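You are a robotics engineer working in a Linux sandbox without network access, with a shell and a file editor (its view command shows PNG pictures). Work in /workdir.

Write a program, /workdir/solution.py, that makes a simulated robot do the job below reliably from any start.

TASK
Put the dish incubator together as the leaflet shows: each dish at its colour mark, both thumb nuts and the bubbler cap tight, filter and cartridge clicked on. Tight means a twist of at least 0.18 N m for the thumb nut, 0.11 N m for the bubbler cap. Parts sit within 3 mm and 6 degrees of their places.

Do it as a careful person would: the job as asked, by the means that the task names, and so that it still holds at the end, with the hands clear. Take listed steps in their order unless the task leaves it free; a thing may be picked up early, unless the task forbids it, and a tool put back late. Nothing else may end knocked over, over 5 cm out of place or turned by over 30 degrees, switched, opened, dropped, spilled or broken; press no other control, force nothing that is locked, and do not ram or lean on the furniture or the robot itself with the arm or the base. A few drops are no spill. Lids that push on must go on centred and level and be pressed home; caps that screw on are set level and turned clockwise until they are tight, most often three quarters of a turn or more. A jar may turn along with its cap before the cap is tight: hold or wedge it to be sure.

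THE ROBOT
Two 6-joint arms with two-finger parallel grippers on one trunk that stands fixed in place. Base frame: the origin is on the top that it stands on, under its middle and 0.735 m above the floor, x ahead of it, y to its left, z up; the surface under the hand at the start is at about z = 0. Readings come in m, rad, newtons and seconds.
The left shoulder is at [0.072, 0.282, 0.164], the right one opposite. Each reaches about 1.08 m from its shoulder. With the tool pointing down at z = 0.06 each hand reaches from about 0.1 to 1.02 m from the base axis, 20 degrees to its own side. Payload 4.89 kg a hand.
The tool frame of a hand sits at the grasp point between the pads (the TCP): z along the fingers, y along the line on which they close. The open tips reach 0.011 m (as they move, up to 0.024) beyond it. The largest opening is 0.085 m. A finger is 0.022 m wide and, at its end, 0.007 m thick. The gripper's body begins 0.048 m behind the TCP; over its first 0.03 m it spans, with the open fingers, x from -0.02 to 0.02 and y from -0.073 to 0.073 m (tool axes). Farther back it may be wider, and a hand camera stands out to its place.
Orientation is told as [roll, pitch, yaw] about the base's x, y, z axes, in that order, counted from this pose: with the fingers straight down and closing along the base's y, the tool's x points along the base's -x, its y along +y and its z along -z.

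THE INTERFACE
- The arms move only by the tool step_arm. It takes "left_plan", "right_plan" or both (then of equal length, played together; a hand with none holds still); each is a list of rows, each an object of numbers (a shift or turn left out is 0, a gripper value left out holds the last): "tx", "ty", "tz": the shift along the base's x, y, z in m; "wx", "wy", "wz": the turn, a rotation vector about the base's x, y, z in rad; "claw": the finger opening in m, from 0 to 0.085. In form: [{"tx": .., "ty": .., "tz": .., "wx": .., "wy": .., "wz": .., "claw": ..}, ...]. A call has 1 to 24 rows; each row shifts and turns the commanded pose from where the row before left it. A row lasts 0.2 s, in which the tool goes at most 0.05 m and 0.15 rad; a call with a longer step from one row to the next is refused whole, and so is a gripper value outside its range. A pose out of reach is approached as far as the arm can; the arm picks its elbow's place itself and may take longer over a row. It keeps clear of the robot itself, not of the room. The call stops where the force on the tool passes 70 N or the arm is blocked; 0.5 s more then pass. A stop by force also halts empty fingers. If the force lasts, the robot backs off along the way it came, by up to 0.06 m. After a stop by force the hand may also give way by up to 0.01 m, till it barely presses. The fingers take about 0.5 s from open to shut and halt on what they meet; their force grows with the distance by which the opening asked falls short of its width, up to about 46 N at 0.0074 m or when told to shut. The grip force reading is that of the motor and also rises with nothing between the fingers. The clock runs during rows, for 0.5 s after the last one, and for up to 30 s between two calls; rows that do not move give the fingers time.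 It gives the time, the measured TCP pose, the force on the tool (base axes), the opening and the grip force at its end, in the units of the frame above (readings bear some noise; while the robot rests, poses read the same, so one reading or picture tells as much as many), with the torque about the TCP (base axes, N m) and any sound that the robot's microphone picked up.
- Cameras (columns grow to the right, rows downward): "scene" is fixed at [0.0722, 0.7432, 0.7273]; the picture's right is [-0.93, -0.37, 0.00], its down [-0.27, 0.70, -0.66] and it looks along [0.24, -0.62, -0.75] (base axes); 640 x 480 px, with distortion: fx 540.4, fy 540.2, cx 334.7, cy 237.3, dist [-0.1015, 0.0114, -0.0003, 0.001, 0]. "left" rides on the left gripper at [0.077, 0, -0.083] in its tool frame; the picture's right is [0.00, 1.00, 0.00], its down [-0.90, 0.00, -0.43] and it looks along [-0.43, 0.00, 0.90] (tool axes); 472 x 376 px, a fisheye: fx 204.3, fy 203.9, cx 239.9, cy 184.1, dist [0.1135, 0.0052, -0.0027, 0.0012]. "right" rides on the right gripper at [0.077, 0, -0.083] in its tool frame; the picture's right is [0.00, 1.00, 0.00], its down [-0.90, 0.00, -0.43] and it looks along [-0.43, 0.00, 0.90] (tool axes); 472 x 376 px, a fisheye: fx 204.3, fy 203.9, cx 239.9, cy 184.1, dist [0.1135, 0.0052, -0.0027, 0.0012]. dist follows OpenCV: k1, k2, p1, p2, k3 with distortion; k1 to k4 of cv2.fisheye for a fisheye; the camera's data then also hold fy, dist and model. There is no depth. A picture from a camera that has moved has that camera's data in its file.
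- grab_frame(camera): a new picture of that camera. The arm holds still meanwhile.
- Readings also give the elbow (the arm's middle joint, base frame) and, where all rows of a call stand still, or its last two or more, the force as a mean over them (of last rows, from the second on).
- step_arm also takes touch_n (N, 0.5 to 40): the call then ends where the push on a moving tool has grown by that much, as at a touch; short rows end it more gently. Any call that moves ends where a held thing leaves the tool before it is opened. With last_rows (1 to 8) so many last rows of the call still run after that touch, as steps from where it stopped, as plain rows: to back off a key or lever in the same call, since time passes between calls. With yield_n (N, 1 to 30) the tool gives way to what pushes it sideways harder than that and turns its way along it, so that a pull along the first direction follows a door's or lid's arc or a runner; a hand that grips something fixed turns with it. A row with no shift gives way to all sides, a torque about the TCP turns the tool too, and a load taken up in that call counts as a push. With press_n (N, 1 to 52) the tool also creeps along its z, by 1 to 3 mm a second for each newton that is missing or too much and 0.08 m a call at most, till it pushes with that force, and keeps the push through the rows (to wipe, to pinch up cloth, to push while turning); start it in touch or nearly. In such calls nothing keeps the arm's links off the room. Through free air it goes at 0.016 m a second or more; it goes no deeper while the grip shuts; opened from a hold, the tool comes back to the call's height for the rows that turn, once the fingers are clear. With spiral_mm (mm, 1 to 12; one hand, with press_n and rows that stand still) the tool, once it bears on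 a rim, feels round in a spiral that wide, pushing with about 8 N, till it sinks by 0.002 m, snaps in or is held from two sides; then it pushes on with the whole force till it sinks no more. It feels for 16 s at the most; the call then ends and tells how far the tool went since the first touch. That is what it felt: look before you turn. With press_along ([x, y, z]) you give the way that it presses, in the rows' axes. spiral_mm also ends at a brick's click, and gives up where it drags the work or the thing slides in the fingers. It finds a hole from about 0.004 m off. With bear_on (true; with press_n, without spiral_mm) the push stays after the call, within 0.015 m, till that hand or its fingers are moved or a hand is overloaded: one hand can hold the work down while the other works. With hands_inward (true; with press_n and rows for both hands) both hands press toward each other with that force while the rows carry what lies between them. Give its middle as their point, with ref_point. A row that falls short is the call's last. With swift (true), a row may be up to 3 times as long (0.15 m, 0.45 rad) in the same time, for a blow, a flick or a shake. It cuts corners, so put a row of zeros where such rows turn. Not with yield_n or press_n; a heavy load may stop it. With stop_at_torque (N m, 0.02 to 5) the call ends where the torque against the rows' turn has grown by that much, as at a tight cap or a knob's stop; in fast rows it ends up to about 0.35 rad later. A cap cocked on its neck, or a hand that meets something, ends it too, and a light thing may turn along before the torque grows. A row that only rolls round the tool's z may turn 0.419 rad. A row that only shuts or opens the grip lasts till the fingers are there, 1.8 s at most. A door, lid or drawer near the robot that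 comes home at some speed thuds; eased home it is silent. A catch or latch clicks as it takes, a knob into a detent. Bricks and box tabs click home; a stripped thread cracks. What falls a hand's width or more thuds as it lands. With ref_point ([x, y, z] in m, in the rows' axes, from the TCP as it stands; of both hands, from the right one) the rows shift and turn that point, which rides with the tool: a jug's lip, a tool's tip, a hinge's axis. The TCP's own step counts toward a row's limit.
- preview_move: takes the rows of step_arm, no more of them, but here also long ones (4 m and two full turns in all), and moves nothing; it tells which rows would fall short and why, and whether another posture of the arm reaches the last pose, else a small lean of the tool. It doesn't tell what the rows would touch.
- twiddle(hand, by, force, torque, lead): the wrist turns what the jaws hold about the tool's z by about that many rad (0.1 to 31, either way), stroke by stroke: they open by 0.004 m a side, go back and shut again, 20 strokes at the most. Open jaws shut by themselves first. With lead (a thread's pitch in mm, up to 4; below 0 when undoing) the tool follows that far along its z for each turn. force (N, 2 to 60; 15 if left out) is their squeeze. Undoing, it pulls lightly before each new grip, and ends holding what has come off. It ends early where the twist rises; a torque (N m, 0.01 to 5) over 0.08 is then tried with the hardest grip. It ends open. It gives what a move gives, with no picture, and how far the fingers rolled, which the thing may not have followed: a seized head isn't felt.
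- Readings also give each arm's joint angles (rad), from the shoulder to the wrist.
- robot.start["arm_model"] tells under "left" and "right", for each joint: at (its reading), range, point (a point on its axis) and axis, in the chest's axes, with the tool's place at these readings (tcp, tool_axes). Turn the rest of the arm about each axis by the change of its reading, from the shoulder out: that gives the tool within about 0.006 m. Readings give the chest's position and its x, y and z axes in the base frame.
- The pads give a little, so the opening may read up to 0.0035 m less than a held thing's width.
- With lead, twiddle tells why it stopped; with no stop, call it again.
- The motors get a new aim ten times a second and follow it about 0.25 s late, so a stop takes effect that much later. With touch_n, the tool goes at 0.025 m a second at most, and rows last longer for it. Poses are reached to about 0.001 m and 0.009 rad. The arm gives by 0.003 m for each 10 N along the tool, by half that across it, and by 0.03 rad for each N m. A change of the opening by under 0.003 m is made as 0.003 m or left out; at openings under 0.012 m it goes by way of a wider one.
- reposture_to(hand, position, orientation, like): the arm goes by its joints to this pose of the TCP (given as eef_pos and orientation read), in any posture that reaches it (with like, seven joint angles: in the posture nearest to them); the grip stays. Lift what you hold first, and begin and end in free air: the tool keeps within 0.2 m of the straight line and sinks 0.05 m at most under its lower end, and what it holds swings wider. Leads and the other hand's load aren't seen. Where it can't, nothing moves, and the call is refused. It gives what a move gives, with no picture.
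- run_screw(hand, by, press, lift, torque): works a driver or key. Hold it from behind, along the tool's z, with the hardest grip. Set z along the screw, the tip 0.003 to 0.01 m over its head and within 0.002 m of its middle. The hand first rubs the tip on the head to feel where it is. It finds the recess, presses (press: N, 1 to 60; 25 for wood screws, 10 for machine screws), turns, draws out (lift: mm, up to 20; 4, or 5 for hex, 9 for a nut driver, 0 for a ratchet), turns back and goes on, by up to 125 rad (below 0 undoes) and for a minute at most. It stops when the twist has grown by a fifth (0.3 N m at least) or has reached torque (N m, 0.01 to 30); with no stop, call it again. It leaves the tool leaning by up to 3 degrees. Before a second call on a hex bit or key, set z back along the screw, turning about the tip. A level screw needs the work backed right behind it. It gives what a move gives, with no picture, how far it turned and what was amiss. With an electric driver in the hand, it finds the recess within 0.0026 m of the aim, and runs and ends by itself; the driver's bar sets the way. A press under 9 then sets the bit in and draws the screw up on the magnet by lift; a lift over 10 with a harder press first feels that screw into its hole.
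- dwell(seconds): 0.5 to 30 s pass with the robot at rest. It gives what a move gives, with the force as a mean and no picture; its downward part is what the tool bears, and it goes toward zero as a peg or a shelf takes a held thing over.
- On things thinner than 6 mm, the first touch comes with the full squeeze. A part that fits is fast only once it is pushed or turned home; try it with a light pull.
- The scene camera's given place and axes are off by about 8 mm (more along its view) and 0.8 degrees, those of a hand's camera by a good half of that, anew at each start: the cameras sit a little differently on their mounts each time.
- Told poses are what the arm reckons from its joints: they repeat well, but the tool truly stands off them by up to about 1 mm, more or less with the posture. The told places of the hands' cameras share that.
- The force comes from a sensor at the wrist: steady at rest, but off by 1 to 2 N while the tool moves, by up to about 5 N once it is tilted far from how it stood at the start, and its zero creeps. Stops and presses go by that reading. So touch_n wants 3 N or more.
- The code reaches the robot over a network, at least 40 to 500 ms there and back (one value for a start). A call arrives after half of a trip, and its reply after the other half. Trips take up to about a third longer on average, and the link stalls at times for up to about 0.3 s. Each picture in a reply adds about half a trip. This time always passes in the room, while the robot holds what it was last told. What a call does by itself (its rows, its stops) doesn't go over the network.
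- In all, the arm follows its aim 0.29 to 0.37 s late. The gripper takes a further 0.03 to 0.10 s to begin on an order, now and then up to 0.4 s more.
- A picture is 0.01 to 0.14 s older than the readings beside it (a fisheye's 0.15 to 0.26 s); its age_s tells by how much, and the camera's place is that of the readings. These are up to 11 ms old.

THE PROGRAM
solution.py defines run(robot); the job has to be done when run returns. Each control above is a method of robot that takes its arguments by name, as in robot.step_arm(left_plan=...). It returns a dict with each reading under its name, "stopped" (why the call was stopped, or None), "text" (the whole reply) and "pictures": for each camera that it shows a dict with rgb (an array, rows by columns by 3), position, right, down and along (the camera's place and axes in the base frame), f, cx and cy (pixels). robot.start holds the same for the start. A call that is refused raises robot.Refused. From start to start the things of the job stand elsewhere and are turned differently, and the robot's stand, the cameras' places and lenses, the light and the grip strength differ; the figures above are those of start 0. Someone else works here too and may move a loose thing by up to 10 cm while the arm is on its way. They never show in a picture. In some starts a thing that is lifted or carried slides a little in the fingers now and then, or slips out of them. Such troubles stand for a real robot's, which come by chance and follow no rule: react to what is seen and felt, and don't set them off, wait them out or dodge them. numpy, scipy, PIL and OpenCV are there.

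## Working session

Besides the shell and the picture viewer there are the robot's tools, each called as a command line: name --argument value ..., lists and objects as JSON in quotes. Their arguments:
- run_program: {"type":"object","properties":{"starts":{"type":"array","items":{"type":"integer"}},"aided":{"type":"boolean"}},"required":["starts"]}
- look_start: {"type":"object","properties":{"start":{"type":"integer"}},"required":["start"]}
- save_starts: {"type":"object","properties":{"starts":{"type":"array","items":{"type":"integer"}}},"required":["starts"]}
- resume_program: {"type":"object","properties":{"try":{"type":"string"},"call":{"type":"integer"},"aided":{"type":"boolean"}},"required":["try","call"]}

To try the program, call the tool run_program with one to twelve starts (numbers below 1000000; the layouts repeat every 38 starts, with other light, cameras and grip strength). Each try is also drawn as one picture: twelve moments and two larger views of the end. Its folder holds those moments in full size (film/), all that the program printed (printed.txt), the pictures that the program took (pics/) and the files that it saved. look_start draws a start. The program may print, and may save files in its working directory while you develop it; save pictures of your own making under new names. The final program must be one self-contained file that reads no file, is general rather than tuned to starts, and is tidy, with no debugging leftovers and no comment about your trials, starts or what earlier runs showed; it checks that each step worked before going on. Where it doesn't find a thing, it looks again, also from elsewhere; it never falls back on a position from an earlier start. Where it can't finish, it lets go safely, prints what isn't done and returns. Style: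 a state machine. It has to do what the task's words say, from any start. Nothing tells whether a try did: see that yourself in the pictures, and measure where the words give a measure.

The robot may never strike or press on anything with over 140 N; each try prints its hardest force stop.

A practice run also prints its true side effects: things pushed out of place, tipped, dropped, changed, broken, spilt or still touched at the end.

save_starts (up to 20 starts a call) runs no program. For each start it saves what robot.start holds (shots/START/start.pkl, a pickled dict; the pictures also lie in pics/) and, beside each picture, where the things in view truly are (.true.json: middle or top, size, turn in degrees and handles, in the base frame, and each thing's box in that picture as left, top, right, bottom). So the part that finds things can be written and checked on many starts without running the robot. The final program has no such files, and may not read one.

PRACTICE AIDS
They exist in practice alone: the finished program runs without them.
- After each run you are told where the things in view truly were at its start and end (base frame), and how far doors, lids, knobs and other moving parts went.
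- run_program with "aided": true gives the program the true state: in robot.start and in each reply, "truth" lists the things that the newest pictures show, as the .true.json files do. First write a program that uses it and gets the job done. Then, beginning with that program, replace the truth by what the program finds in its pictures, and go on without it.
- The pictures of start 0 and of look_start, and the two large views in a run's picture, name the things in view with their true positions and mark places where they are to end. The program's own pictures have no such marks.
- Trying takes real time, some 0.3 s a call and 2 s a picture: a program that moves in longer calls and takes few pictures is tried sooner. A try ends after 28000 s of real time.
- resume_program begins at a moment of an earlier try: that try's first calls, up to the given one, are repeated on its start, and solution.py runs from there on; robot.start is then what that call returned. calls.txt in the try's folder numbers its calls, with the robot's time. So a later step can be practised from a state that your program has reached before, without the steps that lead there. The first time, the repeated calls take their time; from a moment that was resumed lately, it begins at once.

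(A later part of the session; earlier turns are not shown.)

View /workdir/view/final051.png

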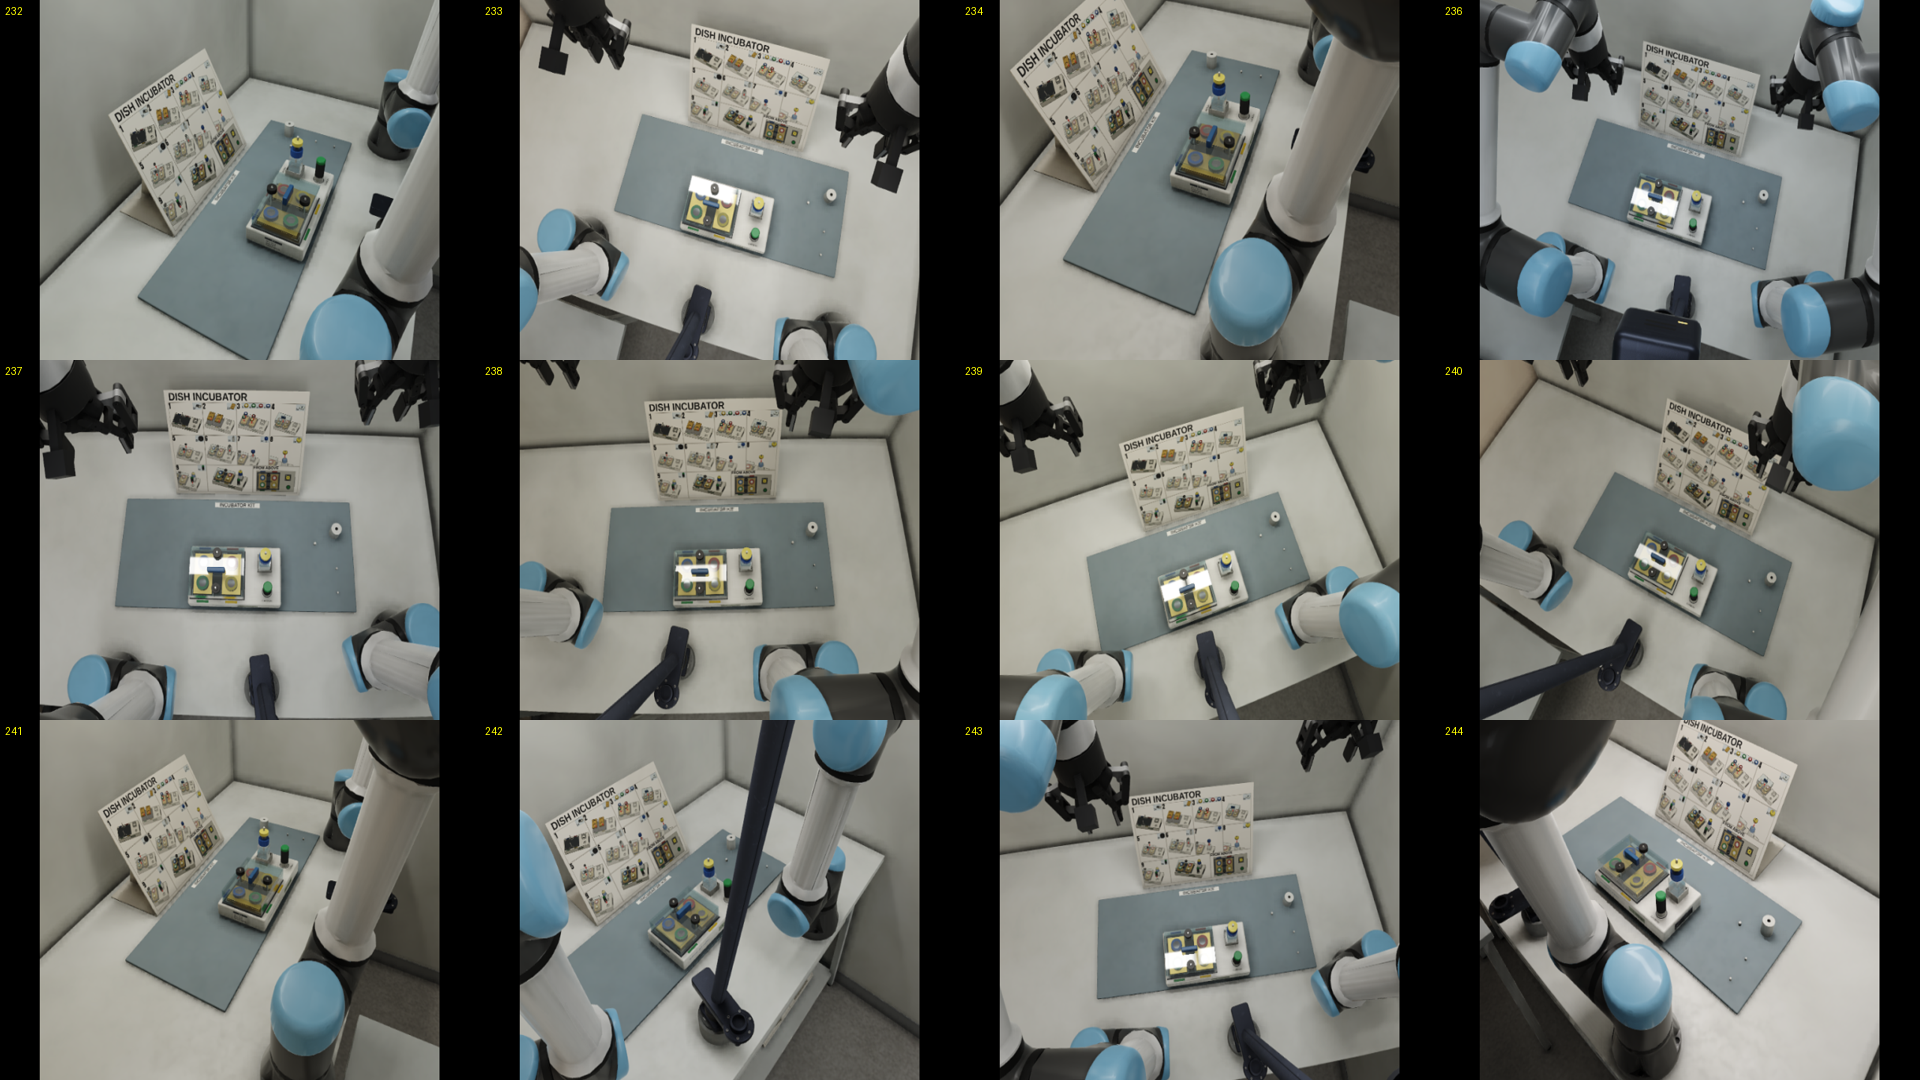

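run_program --starts '[245,246,247,248,249,250,251,252,253,254,255,257]' --aided false

```text
start 245: the program ran to its end; ended at 1369 s after 455 calls; force stops 0; side effects: none; picture: runs/052_start245/film.png
truly, at the start (base frame, m): dish plate middle [0.175, 0.071, 0.015], turned 112.0 degrees; dish plate middle [0.145, 0.241, 0.015], turned 29.0 degrees; blue culture dish middle [0.291, -0.359, 0.015], turned -77.0 degrees; red culture dish middle [0.368, -0.281, 0.015], turned 72.0 degrees; green culture dish middle [0.354, -0.344, 0.015], turned -77.0 degrees; yellow culture dish middle [0.276, -0.296, 0.015], turned -77.0 degrees; chamber cover middle [0.345, 0.173, 0.037], turned -77.0 degrees; humidifier bottle middle [0.398, 0.045, 0.042], turned 72.0 degrees; thumb nut middle [0.299, -0.451, 0.015], turned -151.0 degrees; thumb nut middle [0.349, -0.413, 0.015], turned -113.0 degrees; bubbler cap middle [0.436, -0.425, 0.025], turned 161.0 degrees; gas filter middle [0.42, -0.328, 0.024], turned -77.0 degrees; carbon cartridge middle [0.533, -0.314, 0.021], turned -55.0 degrees; incubator leaflet middle [0.597, -0.025, 0.133], turned -77.0 degrees; incubator kit board middle [0.335, -0.087, 0.023], turned -77.0 degrees
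truly, at the end (base frame, m): dish plate middle [0.263, -0.095, 0.055], turned 103.0 degrees; dish plate middle [0.242, -0.012, 0.055], turned -77.0 degrees; blue culture dish middle [0.267, -0.006, 0.064], turned 10.0 degrees; red culture dish middle [0.288, -0.09, 0.064], turned -173.0 degrees; green culture dish middle [0.217, -0.017, 0.064], turned 8.0 degrees; yellow culture dish middle [0.236, -0.102, 0.064], turned -40.0 degrees; chamber cover middle [0.251, -0.054, 0.077], turned -78.0 degrees; humidifier bottle middle [0.315, -0.185, 0.082], turned 104.0 degrees; thumb nut middle [0.209, -0.064, 0.093], turned -178.0 degrees; thumb nut middle [0.295, -0.043, 0.093], turned -87.0 degrees; bubbler cap middle [0.315, -0.185, 0.099], turned 103.0 degrees; gas filter middle [0.315, -0.185, 0.137], turned -52.0 degrees; carbon cartridge middle [0.248, -0.209, 0.077], turned 155.0 degrees
dish plate: the right hand did not get where it was sent: stopped in row 4 (right hand): the held thing left the tool; the commanded pose is now the measured one
All done.

start 246: the program ran to its end; ended at 1219 s after 471 calls; force stops 0; side effects: none; picture: runs/052_start246/film.png
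truly, at the start (base frame, m): dish plate middle [0.27, 0.119, 0.015], turned -85.0 degrees; dish plate middle [0.189, 0.257, 0.015], turned 54.0 degrees; blue culture dish middle [0.254, -0.341, 0.015], turned -88.0 degrees; red culture dish middle [0.317, -0.26, 0.015], turned 16.0 degrees; green culture dish middle [0.319, -0.339, 0.015], turned -88.0 degrees; yellow culture dish middle [0.236, -0.263, 0.015], turned -8.0 degrees; chamber cover middle [0.413, 0.169, 0.037], turned -88.0 degrees; humidifier bottle middle [0.481, -0.217, 0.042], turned -172.0 degrees; thumb nut middle [0.305, -0.46, 0.015], turned 47.0 degrees; thumb nut middle [0.372, -0.392, 0.015], turned 160.0 degrees; bubbler cap middle [0.456, -0.358, 0.025], turned 135.0 degrees; gas filter middle [0.387, -0.337, 0.024], turned -88.0 degrees; carbon cartridge middle [0.428, -0.292, 0.021], turned 95.0 degrees; incubator leaflet middle [0.621, -0.075, 0.133], turned -88.0 degrees; incubator kit board middle [0.351, -0.083, 0.023], turned -88.0 degrees; incubator base middle [0.279, -0.085, 0.055], turned -88.0 degrees
truly, at the end (base frame, m): dish plate middle [0.275, 0.008, 0.055], turned -88.0 degrees; dish plate middle [0.279, -0.076, 0.055], turned -88.0 degrees; blue culture dish middle [0.302, 0.009, 0.064], turned -94.0 degrees; red culture dish middle [0.306, -0.075, 0.064], turned -38.0 degrees; green culture dish middle [0.249, 0.008, 0.064], turned -12.0 degrees; yellow culture dish middle [0.254, -0.077, 0.064], turned 55.0 degrees; chamber cover middle [0.276, -0.034, 0.077], turned -88.0 degrees; humidifier bottle middle [0.313, -0.174, 0.082], turned -179.0 degrees; thumb nut middle [0.321, -0.032, 0.093], turned 120.0 degrees; thumb nut middle [0.233, -0.035, 0.093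], turned 146.0 degrees; bubbler cap middle [0.313, -0.174, 0.099], turned -101.0 degrees; gas filter middle [0.313, -0.174, 0.137], turned -103.0 degrees; carbon cartridge middle [0.242, -0.185, 0.077], turned 141.0 degrees
green dish: the fingers did not close on it
All done.

start 247: the program ran to its end; ended at 1236 s after 475 calls; force stops 0; side effects: none; picture: runs/052_start247/film.png
truly, at the start (base frame, m): dish plate middle [0.432, 0.225, 0.015], turned -9.0 degrees; dish plate middle [0.294, 0.46, 0.015], turned 95.0 degrees; blue culture dish middle [0.199, -0.197, 0.015], turned 64.0 degrees; red culture dish middle [0.314, -0.104, 0.015], turned 99.0 degrees; green culture dish middle [0.306, -0.207, 0.015], turned 83.0 degrees; yellow culture dish middle [0.211, -0.087, 0.015], turned -92.0 degrees; chamber cover middle [0.466, 0.424, 0.037], turned -143.0 degrees; humidifier bottle middle [0.455, 0.118, 0.042], turned -144.0 degrees; thumb nut middle [0.206, -0.27, 0.015], turned -140.0 degrees; thumb nut middle [0.288, -0.267, 0.015], turned -150.0 degrees; bubbler cap middle [0.426, -0.249, 0.025], turned -166.0 degrees; gas filter middle [0.342, -0.157, 0.024], turned -92.0 degrees; carbon cartridge middle [0.391, -0.189, 0.021], turned -161.0 degrees; incubator leaflet middle [0.593, 0.088, 0.133], turned -92.0 degrees; incubator kit board middle [0.324, 0.099, 0.023], turned -92.0 degrees
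truly, at the end (base frame, m): dish plate middle [0.252, 0.11, 0.055], turned -92.0 degrees; dish plate middle [0.254, 0.196, 0.055], turned 88.0 degrees; blue culture dish middle [0.279, 0.194, 0.064], turned 97.0 degrees; red culture dish middle [0.278, 0.11, 0.064], turned 74.0 degrees; green culture dish middle [0.227, 0.197, 0.064], turned 77.0 degrees; yellow culture dish middle [0.226, 0.11, 0.064], turned -56.0 degrees; chamber cover middle [0.253, 0.154, 0.077], turned 88.0 degrees; humidifier bottle middle [0.279, 0.01, 0.082], turned 178.0 degrees; thumb nut middle [0.297, 0.152, 0.093], turned -117.0 degrees; thumb nut middle [0.209, 0.155, 0.093], turned -110.0 degrees; bubbler cap middle [0.279, 0.01, 0.099], turned -47.0 degrees; gas filter middle [0.279, 0.01, 0.137], turned -24.0 degrees; carbon cartridge middle [0.208, 0.005, 0.077], turned 98.0 degrees
bubbler cap: the right hand met something on its way down
bubbler cap: the left hand met something on its way down
All done.

start 248: the program ran to its end; ended at 1215 s after 420 calls; force stops 0; side effects: none; picture: runs/052_start248/film.png
truly, at the start (base frame, m): dish plate middle [0.304, 0.23, 0.015], turned -93.0 degrees; dish plate middle [0.259, 0.365, 0.015], turned -115.0 degrees; blue culture dish middle [0.212, -0.23, 0.015], turned 76.0 degrees; red culture dish middle [0.342, -0.17, 0.015], turned 48.0 degrees; green culture dish middle [0.341, -0.286, 0.015], turned -39.0 degrees; yellow culture dish middle [0.251, -0.163, 0.015], turned 129.0 degrees; chamber cover middle [0.512, 0.322, 0.037], turned 25.0 degrees; humidifier bottle middle [0.424, -0.095, 0.042], turned -26.0 degrees; thumb nut middle [0.197, -0.306, 0.015], turned -62.0 degrees;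 thumb nut middle [0.292, -0.336, 0.015], turned 96.0 degrees; bubbler cap middle [0.365, -0.352, 0.025], turned -161.0 degrees; gas filter middle [0.407, -0.227, 0.024], turned -146.0 degrees; carbon cartridge middle [0.468, -0.211, 0.021], turned 133.0 degrees; incubator leaflet middle [0.627, -0.008, 0.133], turned -96.0 degrees; incubator kit board middle [0.359, 0.018, 0.023], turned -96.0 degrees; incubator base middle [0.287, 0.025, 0.055], turned -96.0 degrees
truly, at the end (base frame, m): dish plate middle [0.295, 0.119, 0.055], turned -95.0 degrees; dish plate middle [0.288, 0.034, 0.055], turned -96.0 degrees; blue culture dish middle [0.32, 0.117, 0.064], turned 95.0 degrees; red culture dish middle [0.313, 0.031, 0.064], turned 26.0 degrees; green culture dish middle [0.268, 0.122, 0.064], turned 34.0 degrees; yellow culture dish middle [0.262, 0.037, 0.064], turned 23.0 degrees; chamber cover middle [0.291, 0.077, 0.077], turned -96.0 degrees; humidifier bottle middle [0.308, -0.067, 0.082], turned -97.0 degrees; thumb nut middle [0.335, 0.073, 0.093], turned 16.0 degrees; thumb nut middle [0.247, 0.081, 0.093], turned 148.0 degrees; bubbler cap middle [0.308, -0.067, 0.099], turned -37.0 degrees; gas filter middle [0.308, -0.067, 0.137], turned -111.0 degrees; carbon cartridge middle [0.238, -0.068, 0.077], turned 113.0 degrees
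All done.

start 249: the program ran to its end; ended at 1283 s after 458 calls; force stops 0; side effects: none; picture: runs/052_start249/film.png
truly, at the start (base frame, m): dish plate middle [0.16, 0.146, 0.013], turned 97.0 degrees; dish plate middle [0.176, 0.277, 0.015], turned 172.0 degrees; blue culture dish middle [0.268, -0.286, 0.015], turned -84.0 degrees; red culture dish middle [0.327, -0.206, 0.015], turned 152.0 degrees; green culture dish middle [0.333, -0.279, 0.015], turned -84.0 degrees; yellow culture dish middle [0.238, -0.217, 0.015], turned -160.0 degrees; chamber cover middle [0.387, 0.235, 0.037], turned -84.0 degrees; humidifier bottle middle [0.424, 0.06, 0.042], turned 53.0 degrees; thumb nut middle [0.291, -0.399, 0.015], turned 28.0 degrees; thumb nut middle [0.381, -0.373, 0.015], turned 109.0 degrees; bubbler cap middle [0.513, -0.306, 0.025], turned -70.0 degrees; gas filter middle [0.391, -0.253, 0.024], turned 163.0 degrees; carbon cartridge middle [0.484, -0.221, 0.021], turned -158.0 degrees; incubator leaflet middle [0.613, 0.009, 0.133], turned -84.0 degrees; incubator kit board middle [0.345, -0.021, 0.023], turned -84.0 degrees; incubator base middle [0.273, -0.029, 0.055], turned -84.0 degrees
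truly, at the end (base frame, m): dish plate middle [0.272, -0.02, 0.055], turned 97.0 degrees; dish plate middle [0.261, 0.065, 0.055], turned -83.0 degrees; blue culture dish middle [0.288, 0.068, 0.064], turned 25.0 degrees; red culture dish middle [0.299, -0.017, 0.064], turned 92.0 degrees; green culture dish middle [0.236, 0.062, 0.064], turned -56.0 degrees; yellow culture dish middle [0.246, -0.024, 0.064], turned 96.0 degrees; chamber cover middle [0.267, 0.022, 0.077], turned -83.0 degrees; humidifier bottle middle [0.313, -0.115, 0.082], turned 8.0 degrees; thumb nut middle [0.311, 0.028, 0.093], turned 66.0 degrees; thumb nut middle [0.223, 0.018, 0.093], turned 135.0 degrees; bubbler cap middle [0.313, -0.115, 0.099], turned -125.0 degrees; gas filter middle [0.313, -0.115, 0.137], turned -114.0 degrees; carbon cartridge middle [0.245, -0.131, 0.077], turned 165.0 degrees
bottle: it lies otherwise than it seemed
All done.

start 250: the program ran to its end; ended at 1183 s after 429 calls; force stops 0; side effects: none; picture: runs/052_start250/film.png
truly, at the start (base frame, m): dish plate middle [0.399, -0.031, 0.015], turned -77.0 degrees; dish plate middle [0.394, 0.164, 0.015], turned 27.0 degrees; blue culture dish middle [0.276, -0.292, 0.015], turned -77.0 degrees; red culture dish middle [0.325, -0.214, 0.015], turned -77.0 degrees; green culture dish middle [0.339, -0.277, 0.015], turned -77.0 degrees; yellow culture dish middle [0.236, -0.224, 0.015], turned -110.0 degrees; chamber cover middle [0.351, 0.324, 0.037], turned 44.0 degrees; humidifier bottle middle [0.4, -0.337, 0.042], turned 22.0 degrees; thumb nut middle [0.307, -0.34, 0.015], turned -48.0 degrees; thumb nut middle [0.354, -0.342, 0.015], turned -77.0 degrees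; bubbler cap middle [0.525, -0.324, 0.025], turned 16.0 degrees; gas filter middle [0.405, -0.262, 0.024], turned -77.0 degrees; carbon cartridge middle [0.492, -0.211, 0.021], turned -38.0 degrees; incubator leaflet middle [0.585, 0.04, 0.133], turned -77.0 degrees; incubator kit board middle [0.322, -0.02, 0.023], turned -77.0 degrees
truly, at the end (base frame, m): dish plate middle [0.25, -0.026, 0.055], turned -77.0 degrees; dish plate middle [0.23, 0.057, 0.055], turned 103.0 degrees; blue culture dish middle [0.256, 0.063, 0.064], turned 51.0 degrees; red culture dish middle [0.276, -0.02, 0.064], turned -121.0 degrees; green culture dish middle [0.205, 0.05, 0.064], turned 1.0 degrees; yellow culture dish middle [0.225, -0.033, 0.064], turned 146.0 degrees; chamber cover middle [0.241, 0.015, 0.077], turned -77.0 degrees; humidifier bottle middle [0.301, -0.117, 0.082], turned 13.0 degrees; thumb nut middle [0.283, 0.025, 0.093], turned -47.0 degrees; thumb nut middle [0.197, 0.005, 0.093], turned -56.0 degrees; bubbler cap middle [0.301, -0.117, 0.099], turned -121.0 degrees; gas filter middle [0.301, -0.117, 0.137], turned -61.0 degrees; carbon cartridge middle [0.234, -0.14, 0.077], turned 134.0 degrees
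dish plate: the right hand did not get where it was sent: stopped in row 5 (right hand): the held thing left the tool; the commanded pose is now the measured one
All done.

start 251: the program ran to its end; ended at 1469 s after 485 calls; force stops 0; side effects: none; picture: runs/052_start251/film.png
truly, at the start (base frame, m): dish plate middle [0.398, -0.031, 0.015], turned -9.0 degrees; dish plate middle [0.242, 0.368, 0.015], turned 129.0 degrees; blue culture dish middle [0.212, -0.21, 0.015], turned -91.0 degrees; red culture dish middle [0.278, -0.146, 0.015], turned -91.0 degrees; green culture dish middle [0.299, -0.242, 0.015], turned 81.0 degrees; yellow culture dish middle [0.213, -0.145, 0.015], turned -91.0 degrees; chamber cover middle [0.394, 0.293, 0.037], turned -91.0 degrees; humidifier bottle middle [0.414, 0.148, 0.042], turned 150.0 degrees; thumb nut middle [0.186, -0.268, 0.015], turned -31.0 degrees; thumb nut middle [0.303, -0.294, 0.015], turned 160.0 degrees; bubbler cap middle [0.427, -0.265, 0.025], turned -148.0 degrees; gas filter middle [0.364, -0.227, 0.024], turned 4.0 degrees; carbon cartridge middle [0.417, -0.213, 0.037], turned -91.0 degrees; incubator leaflet middle [0.59, 0.04, 0.133], turned -91.0 degrees; incubator kit board middle [0.321, 0.044, 0.023], turned -91.0 degrees; incubator base middle [0.249, 0.045, 0.055], turned -91.0 degrees
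truly, at the end (base frame, m): dish plate middle [0.249, 0.055, 0.055], turned -91.0 degrees; dish plate middle [0.249, 0.141, 0.055], turned 89.0 degrees; blue culture dish middle [0.275, 0.141, 0.064], turned -53.0 degrees; red culture dish middle [0.275, 0.054, 0.064], turned -74.0 degrees; green culture dish middle [0.223, 0.142, 0.064], turned 44.0 degrees; yellow culture dish middle [0.223, 0.056, 0.064], turned 178.0 degrees; chamber cover middle [0.249, 0.097, 0.077], turned 90.0 degrees; humidifier bottle middle [0.277, -0.044, 0.082], turned 89.0 degrees; thumb nut middle [0.293, 0.097, 0.093], turned 110.0 degrees; thumb nut middle [0.205, 0.097, 0.093], turned 174.0 degrees; bubbler cap middle [0.277, -0.044, 0.099], turned -13.0 degrees; gas filter middle [0.277, -0.044, 0.137], turned 85.0 degrees; carbon cartridge middle [0.208, -0.052, 0.077], turned -70.0 degrees
bottle: it lies otherwise than it seemed
All done.

start 252: the program ran to its end; ended at 1406 s after 467 calls; force stops 0; side effects: none; picture: runs/052_start252/film.png
truly, at the start (base frame, m): dish plate middle [0.226, 0.229, 0.015], turned -88.0 degrees; dish plate middle [0.203, 0.376, 0.015], turned 63.0 degrees; blue culture dish middle [0.286, -0.221, 0.015], turned -84.0 degrees; red culture dish middle [0.383, -0.139, 0.015], turned -51.0 degrees; green culture dish middle [0.351, -0.213, 0.015], turned -84.0 degrees; yellow culture dish middle [0.273, -0.148, 0.015], turned 53.0 degrees; chamber cover middle [0.432, 0.361, 0.037], turned 174.0 degrees; humidifier bottle middle [0.419, 0.052, 0.042], turned -14.0 degrees; thumb nut middle [0.318, -0.314, 0.015], turned 32.0 degrees; thumb nut middle [0.396, -0.296, 0.015], turned 108.0 degrees; bubbler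 cap middle [0.509, -0.306, 0.025], turned 6.0 degrees; gas filter middle [0.435, -0.213, 0.024], turned 138.0 degrees; carbon cartridge middle [0.528, -0.151, 0.021], turned 88.0 degrees; incubator leaflet middle [0.63, 0.075, 0.133], turned -84.0 degrees; incubator kit board middle [0.362, 0.045, 0.023], turned -84.0 degrees; incubator base middle [0.29, 0.036, 0.055], turned -84.0 degrees
truly, at the end (base frame, m): dish plate middle [0.279, 0.131, 0.055], turned -82.0 degrees; dish plate middle [0.29, 0.045, 0.055], turned -84.0 degrees; blue culture dish middle [0.304, 0.134, 0.064], turned -17.0 degrees; red culture dish middle [0.315, 0.048, 0.064], turned -79.0 degrees; green culture dish middle [0.252, 0.126, 0.064], turned -68.0 degrees; yellow culture dish middle [0.263, 0.043, 0.064], turned -56.0 degrees; chamber cover middle [0.284, 0.087, 0.077], turned 97.0 degrees; humidifier bottle middle [0.33, -0.05, 0.082], turned 8.0 degrees; thumb nut middle [0.328, 0.093, 0.093], turned 71.0 degrees; thumb nut middle [0.24, 0.083, 0.093], turned 123.0 degrees; bubbler cap middle [0.33, -0.05, 0.099], turned 119.0 degrees; gas filter middle [0.33, -0.05, 0.137], turned -154.0 degrees; carbon cartridge middle [0.262, -0.065, 0.077], turned -77.0 degrees
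green dish: the fingers did not close on it
cover: the left hand did not get where it was sent: stopped in row 5 (left hand): the held thing left the tool; the commanded pose is now the measured one
All done.

start 253: the program ran to its end; ended at 1172 s after 429 calls; force stops 0; side effects: none; picture: runs/052_start253/film.png
truly, at the start (base frame, m): dish plate middle [0.409, -0.078, 0.015], turned -128.0 degrees; dish plate middle [0.198, 0.217, 0.015], turned -139.0 degrees; blue culture dish middle [0.203, -0.255, 0.015], turned -93.0 degrees; red culture dish middle [0.271, -0.193, 0.015], turned -93.0 degrees; green culture dish middle [0.268, -0.258, 0.015], turned -93.0 degrees; yellow culture dish middle [0.206, -0.19, 0.015], turned -93.0 degrees; chamber cover middle [0.465, 0.308, 0.037], turned -26.0 degrees; humidifier bottle middle [0.451, -0.19, 0.042], turned 11.0 degrees; thumb nut middle [0.211, -0.362, 0.015], turned 45.0 degrees; thumb nut middle [0.271, -0.375, 0.015], turned -170.0 degrees; bubbler cap middle [0.338, -0.307, 0.025], turned 84.0 degrees; gas filter middle [0.345, -0.237, 0.024], turned -133.0 degrees; carbon cartridge middle [0.454, -0.256, 0.021], turned 110.0 degrees; incubator leaflet middle [0.59, -0.018, 0.133], turned -93.0 degrees; incubator kit board middle [0.32, -0.005, 0.023], turned -93.0 degrees; incubator base middle [0.249, -0.002, 0.055], turned -93.0 degrees
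truly, at the end (base frame, m): dish plate middle [0.249, 0.008, 0.055], turned -92.0 degrees; dish plate middle [0.253, 0.094, 0.055], turned 87.0 degrees; blue culture dish middle [0.28, 0.092, 0.064], turned -67.0 degrees; red culture dish middle [0.276, 0.008, 0.064], turned -97.0 degrees; green culture dish middle [0.227, 0.095, 0.064], turned -68.0 degrees; yellow culture dish middle [0.224, 0.009, 0.064], turned 160.0 degrees; chamber cover middle [0.252, 0.049, 0.077], turned -93.0 degrees; humidifier bottle middle [0.274, -0.093, 0.082], turned -3.0 degrees; thumb nut middle [0.295, 0.048, 0.093], turned 106.0 degrees; thumb nut middle [0.207, 0.052, 0.093], turned -157.0 degrees; bubbler cap middle [0.274, -0.093, 0.099], turned 128.0 degrees; gas filter middle [0.274, -0.093, 0.137], turned -165.0 degrees; carbon cartridge middle [0.205, -0.097, 0.077], turned 176.0 degrees
All done.

start 254: the program ran to its end; ended at 1710 s after 1308 calls; force stops 0; side effects: none; picture: runs/052_start254/film.png
truly, at the start (base frame, m): dish plate middle [0.224, 0.242, 0.015], turned -6.0 degrees; dish plate middle [0.275, 0.372, 0.015], turned -178.0 degrees; blue culture dish middle [0.213, -0.226, 0.015], turned -95.0 degrees; red culture dish middle [0.288, -0.183, 0.015], turned -96.0 degrees; green culture dish middle [0.231, -0.29, 0.015], turned -3.0 degrees; yellow culture dish middle [0.223, -0.176, 0.015], turned -96.0 degrees; chamber cover middle [0.47, 0.338, 0.037], turned -108.0 degrees; humidifier bottle middle [0.392, -0.005, 0.042], turned -174.0 degrees; thumb nut middle [0.182, -0.347, 0.015], turned -62.0 degrees; thumb nut middle [0.3, -0.338, 0.015], turned -63.0 degrees; bubbler cap middle [0.387, -0.374, 0.025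], turned 143.0 degrees; gas filter middle [0.358, -0.228, 0.024], turned -109.0 degrees; carbon cartridge middle [0.392, -0.289, 0.021], turned -72.0 degrees; incubator leaflet middle [0.616, -0.029, 0.133], turned -96.0 degrees; incubator kit board middle [0.348, 0.001, 0.023], turned -96.0 degrees; incubator base middle [0.277, 0.009, 0.055], turned -96.0 degrees
truly, at the end (base frame, m): dish plate middle [0.286, 0.103, 0.055], turned -96.0 degrees; dish plate middle [0.277, 0.017, 0.055], turned 85.0 degrees; blue culture dish middle [0.312, 0.101, 0.064], turned -76.0 degrees; red culture dish middle [0.303, 0.015, 0.064], turned 12.0 degrees; green culture dish middle [0.26, 0.105, 0.064], turned 0.0 degrees; yellow culture dish middle [0.252, 0.02, 0.064], turned 153.0 degrees; chamber cover middle [0.281, 0.06, 0.077], turned 84.0 degrees; humidifier bottle middle [0.296, -0.083, 0.082], turned 174.0 degrees; thumb nut middle [0.325, 0.056, 0.093], turned -15.0 degrees; thumb nut middle [0.238, 0.065, 0.093], turned -35.0 degrees; bubbler cap middle [0.296, -0.083, 0.099], turned -61.0 degrees; gas filter middle [0.296, -0.083, 0.137], turned -118.0 degrees; carbon cartridge middle [0.389, -0.289, 0.021], turned -156.0 degrees
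cartridge: it is no longer where it was seen
cartridge: there is no free way back for the left hand
cartridge: there is no free way back for the left hand
cartridge: there is no free way back for the left hand
cartridge: there is no free way back for the left hand
cartridge: there is no free way back for the left hand
cartridge: there is no free way back for the left hand
cartridge: there is no free way back for the left hand
cartridge: there is no free way back for the left hand
cartridge: there is no free way back for the left hand
cartridge: there is no free way back for the left hand
cartridge: there is no free way back for the left hand
Not done: cartridge

start 255: the program ran to its end; ended at 1340 s after 432 calls; force stops 0; side effects: none; picture: runs/052_start255/film.png
truly, at the start (base frame, m): dish plate middle [0.416, 0.117, 0.015], turned -3.0 degrees; dish plate middle [0.221, 0.381, 0.015], turned 105.0 degrees; blue culture dish middle [0.261, -0.274, 0.015], turned 36.0 degrees; red culture dish middle [0.334, -0.157, 0.015], turned -83.0 degrees; green culture dish middle [0.343, -0.221, 0.015], turned -83.0 degrees; yellow culture dish middle [0.27, -0.165, 0.015], turned -83.0 degrees; chamber cover middle [0.419, 0.374, 0.037], turned 56.0 degrees; humidifier bottle middle [0.493, 0.001, 0.042], turned -82.0 degrees; thumb nut middle [0.305, -0.328, 0.015], turned 18.0 degrees; thumb nut middle [0.382, -0.297, 0.015], turned 137.0 degrees; bubbler cap middle [0.435, -0.298, 0.025], turned 167.0 degrees; gas filter middle [0.401, -0.224, 0.024], turned -54.0 degrees; carbon cartridge middle [0.439, -0.168, 0.021], turned -77.0 degrees; incubator leaflet middle [0.617, 0.071, 0.133], turned -83.0 degrees; incubator kit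 board middle [0.35, 0.037, 0.023], turned -83.0 degrees; incubator base middle [0.279, 0.028, 0.055], turned -83.0 degrees
truly, at the end (base frame, m): dish plate middle [0.278, 0.036, 0.055], turned 98.0 degrees; dish plate middle [0.265, 0.121, 0.055], turned 98.0 degrees; blue culture dish middle [0.291, 0.125, 0.064], turned 145.0 degrees; red culture dish middle [0.304, 0.039, 0.064], turned -102.0 degrees; green culture dish middle [0.239, 0.117, 0.064], turned -56.0 degrees; yellow culture dish middle [0.252, 0.031, 0.064], turned -179.0 degrees; chamber cover middle [0.271, 0.078, 0.077], turned -83.0 degrees; humidifier bottle middle [0.319, -0.057, 0.082], turned -82.0 degrees; thumb nut middle [0.315, 0.085, 0.093], turned 68.0 degrees; thumb nut middle [0.228, 0.073, 0.093], turned -180.0 degrees; bubbler cap middle [0.319, -0.057, 0.099], turned -59.0 degrees; gas filter middle [0.319, -0.057, 0.137], turned -62.0 degrees; carbon cartridge middle [0.252, -0.075, 0.077], turned 128.0 degrees
All done.

start 257: the program ran to its end; ended at 1493 s after 574 calls; force stops 0; side effects: none; picture: runs/052_start257/film.png
truly, at the start (base frame, m): dish plate middle [0.268, 0.182, 0.015], turned 96.0 degrees; dish plate middle [0.194, 0.345, 0.015], turned -29.0 degrees; blue culture dish middle [0.188, -0.262, 0.015], turned -89.0 degrees; red culture dish middle [0.252, -0.196, 0.015], turned -89.0 degrees; green culture dish middle [0.253, -0.261, 0.015], turned -89.0 degrees; yellow culture dish middle [0.187, -0.197, 0.015], turned -89.0 degrees; chamber cover middle [0.396, 0.323, 0.037], turned 78.0 degrees; humidifier bottle middle [0.386, 0.143, 0.042], turned -155.0 degrees; thumb nut middle [0.201, -0.331, 0.016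], turned 18.0 degrees; thumb nut middle [0.253, -0.368, 0.015], turned -9.0 degrees; bubbler cap middle [0.372, -0.353, 0.025], turned 133.0 degrees; gas filter middle [0.321, -0.261, 0.024], turned -89.0 degrees; carbon cartridge middle [0.401, -0.227, 0.021], turned 128.0 degrees; incubator leaflet middle [0.56, -0.003, 0.133], turned -89.0 degrees
truly, at the end (base frame, m): dish plate middle [0.217, 0.089, 0.055], turned 90.0 degrees; dish plate middle [0.218, 0.003, 0.055], turned 91.0 degrees; blue culture dish middle [0.243, 0.088, 0.064], turned -90.0 degrees; red culture dish middle [0.244, 0.003, 0.064], turned -96.0 degrees; green culture dish middle [0.19, 0.089, 0.064], turned -75.0 degrees; yellow culture dish middle [0.192, 0.004, 0.064], turned 165.0 degrees; chamber cover middle [0.218, 0.046, 0.077], turned -90.0 degrees; humidifier bottle middle [0.249, -0.095, 0.082], turned 90.0 degrees; thumb nut middle [0.174, 0.045, 0.093], turned -87.0 degrees; thumb nut middle [0.262, 0.046, 0.093], turned -59.0 degrees; bubbler cap middle [0.249, -0.095, 0.099], turned -131.0 degrees; gas filter middle [0.249, -0.095, 0.137], turned -44.0 degrees; carbon cartridge middle [0.181, -0.104, 0.078], turned 121.0 degrees
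dish plate: the left hand did not get where it was sent: stopped in row 22 (left hand): the held thing left the tool; the commanded pose is now the measured one
thumb nut: it lies otherwise than it seemed
thumb nut: the left hand did not get where it was sent: stopped in row 13 (left hand): the held thing left the tool; the commanded pose is now the measured one
All done.
```

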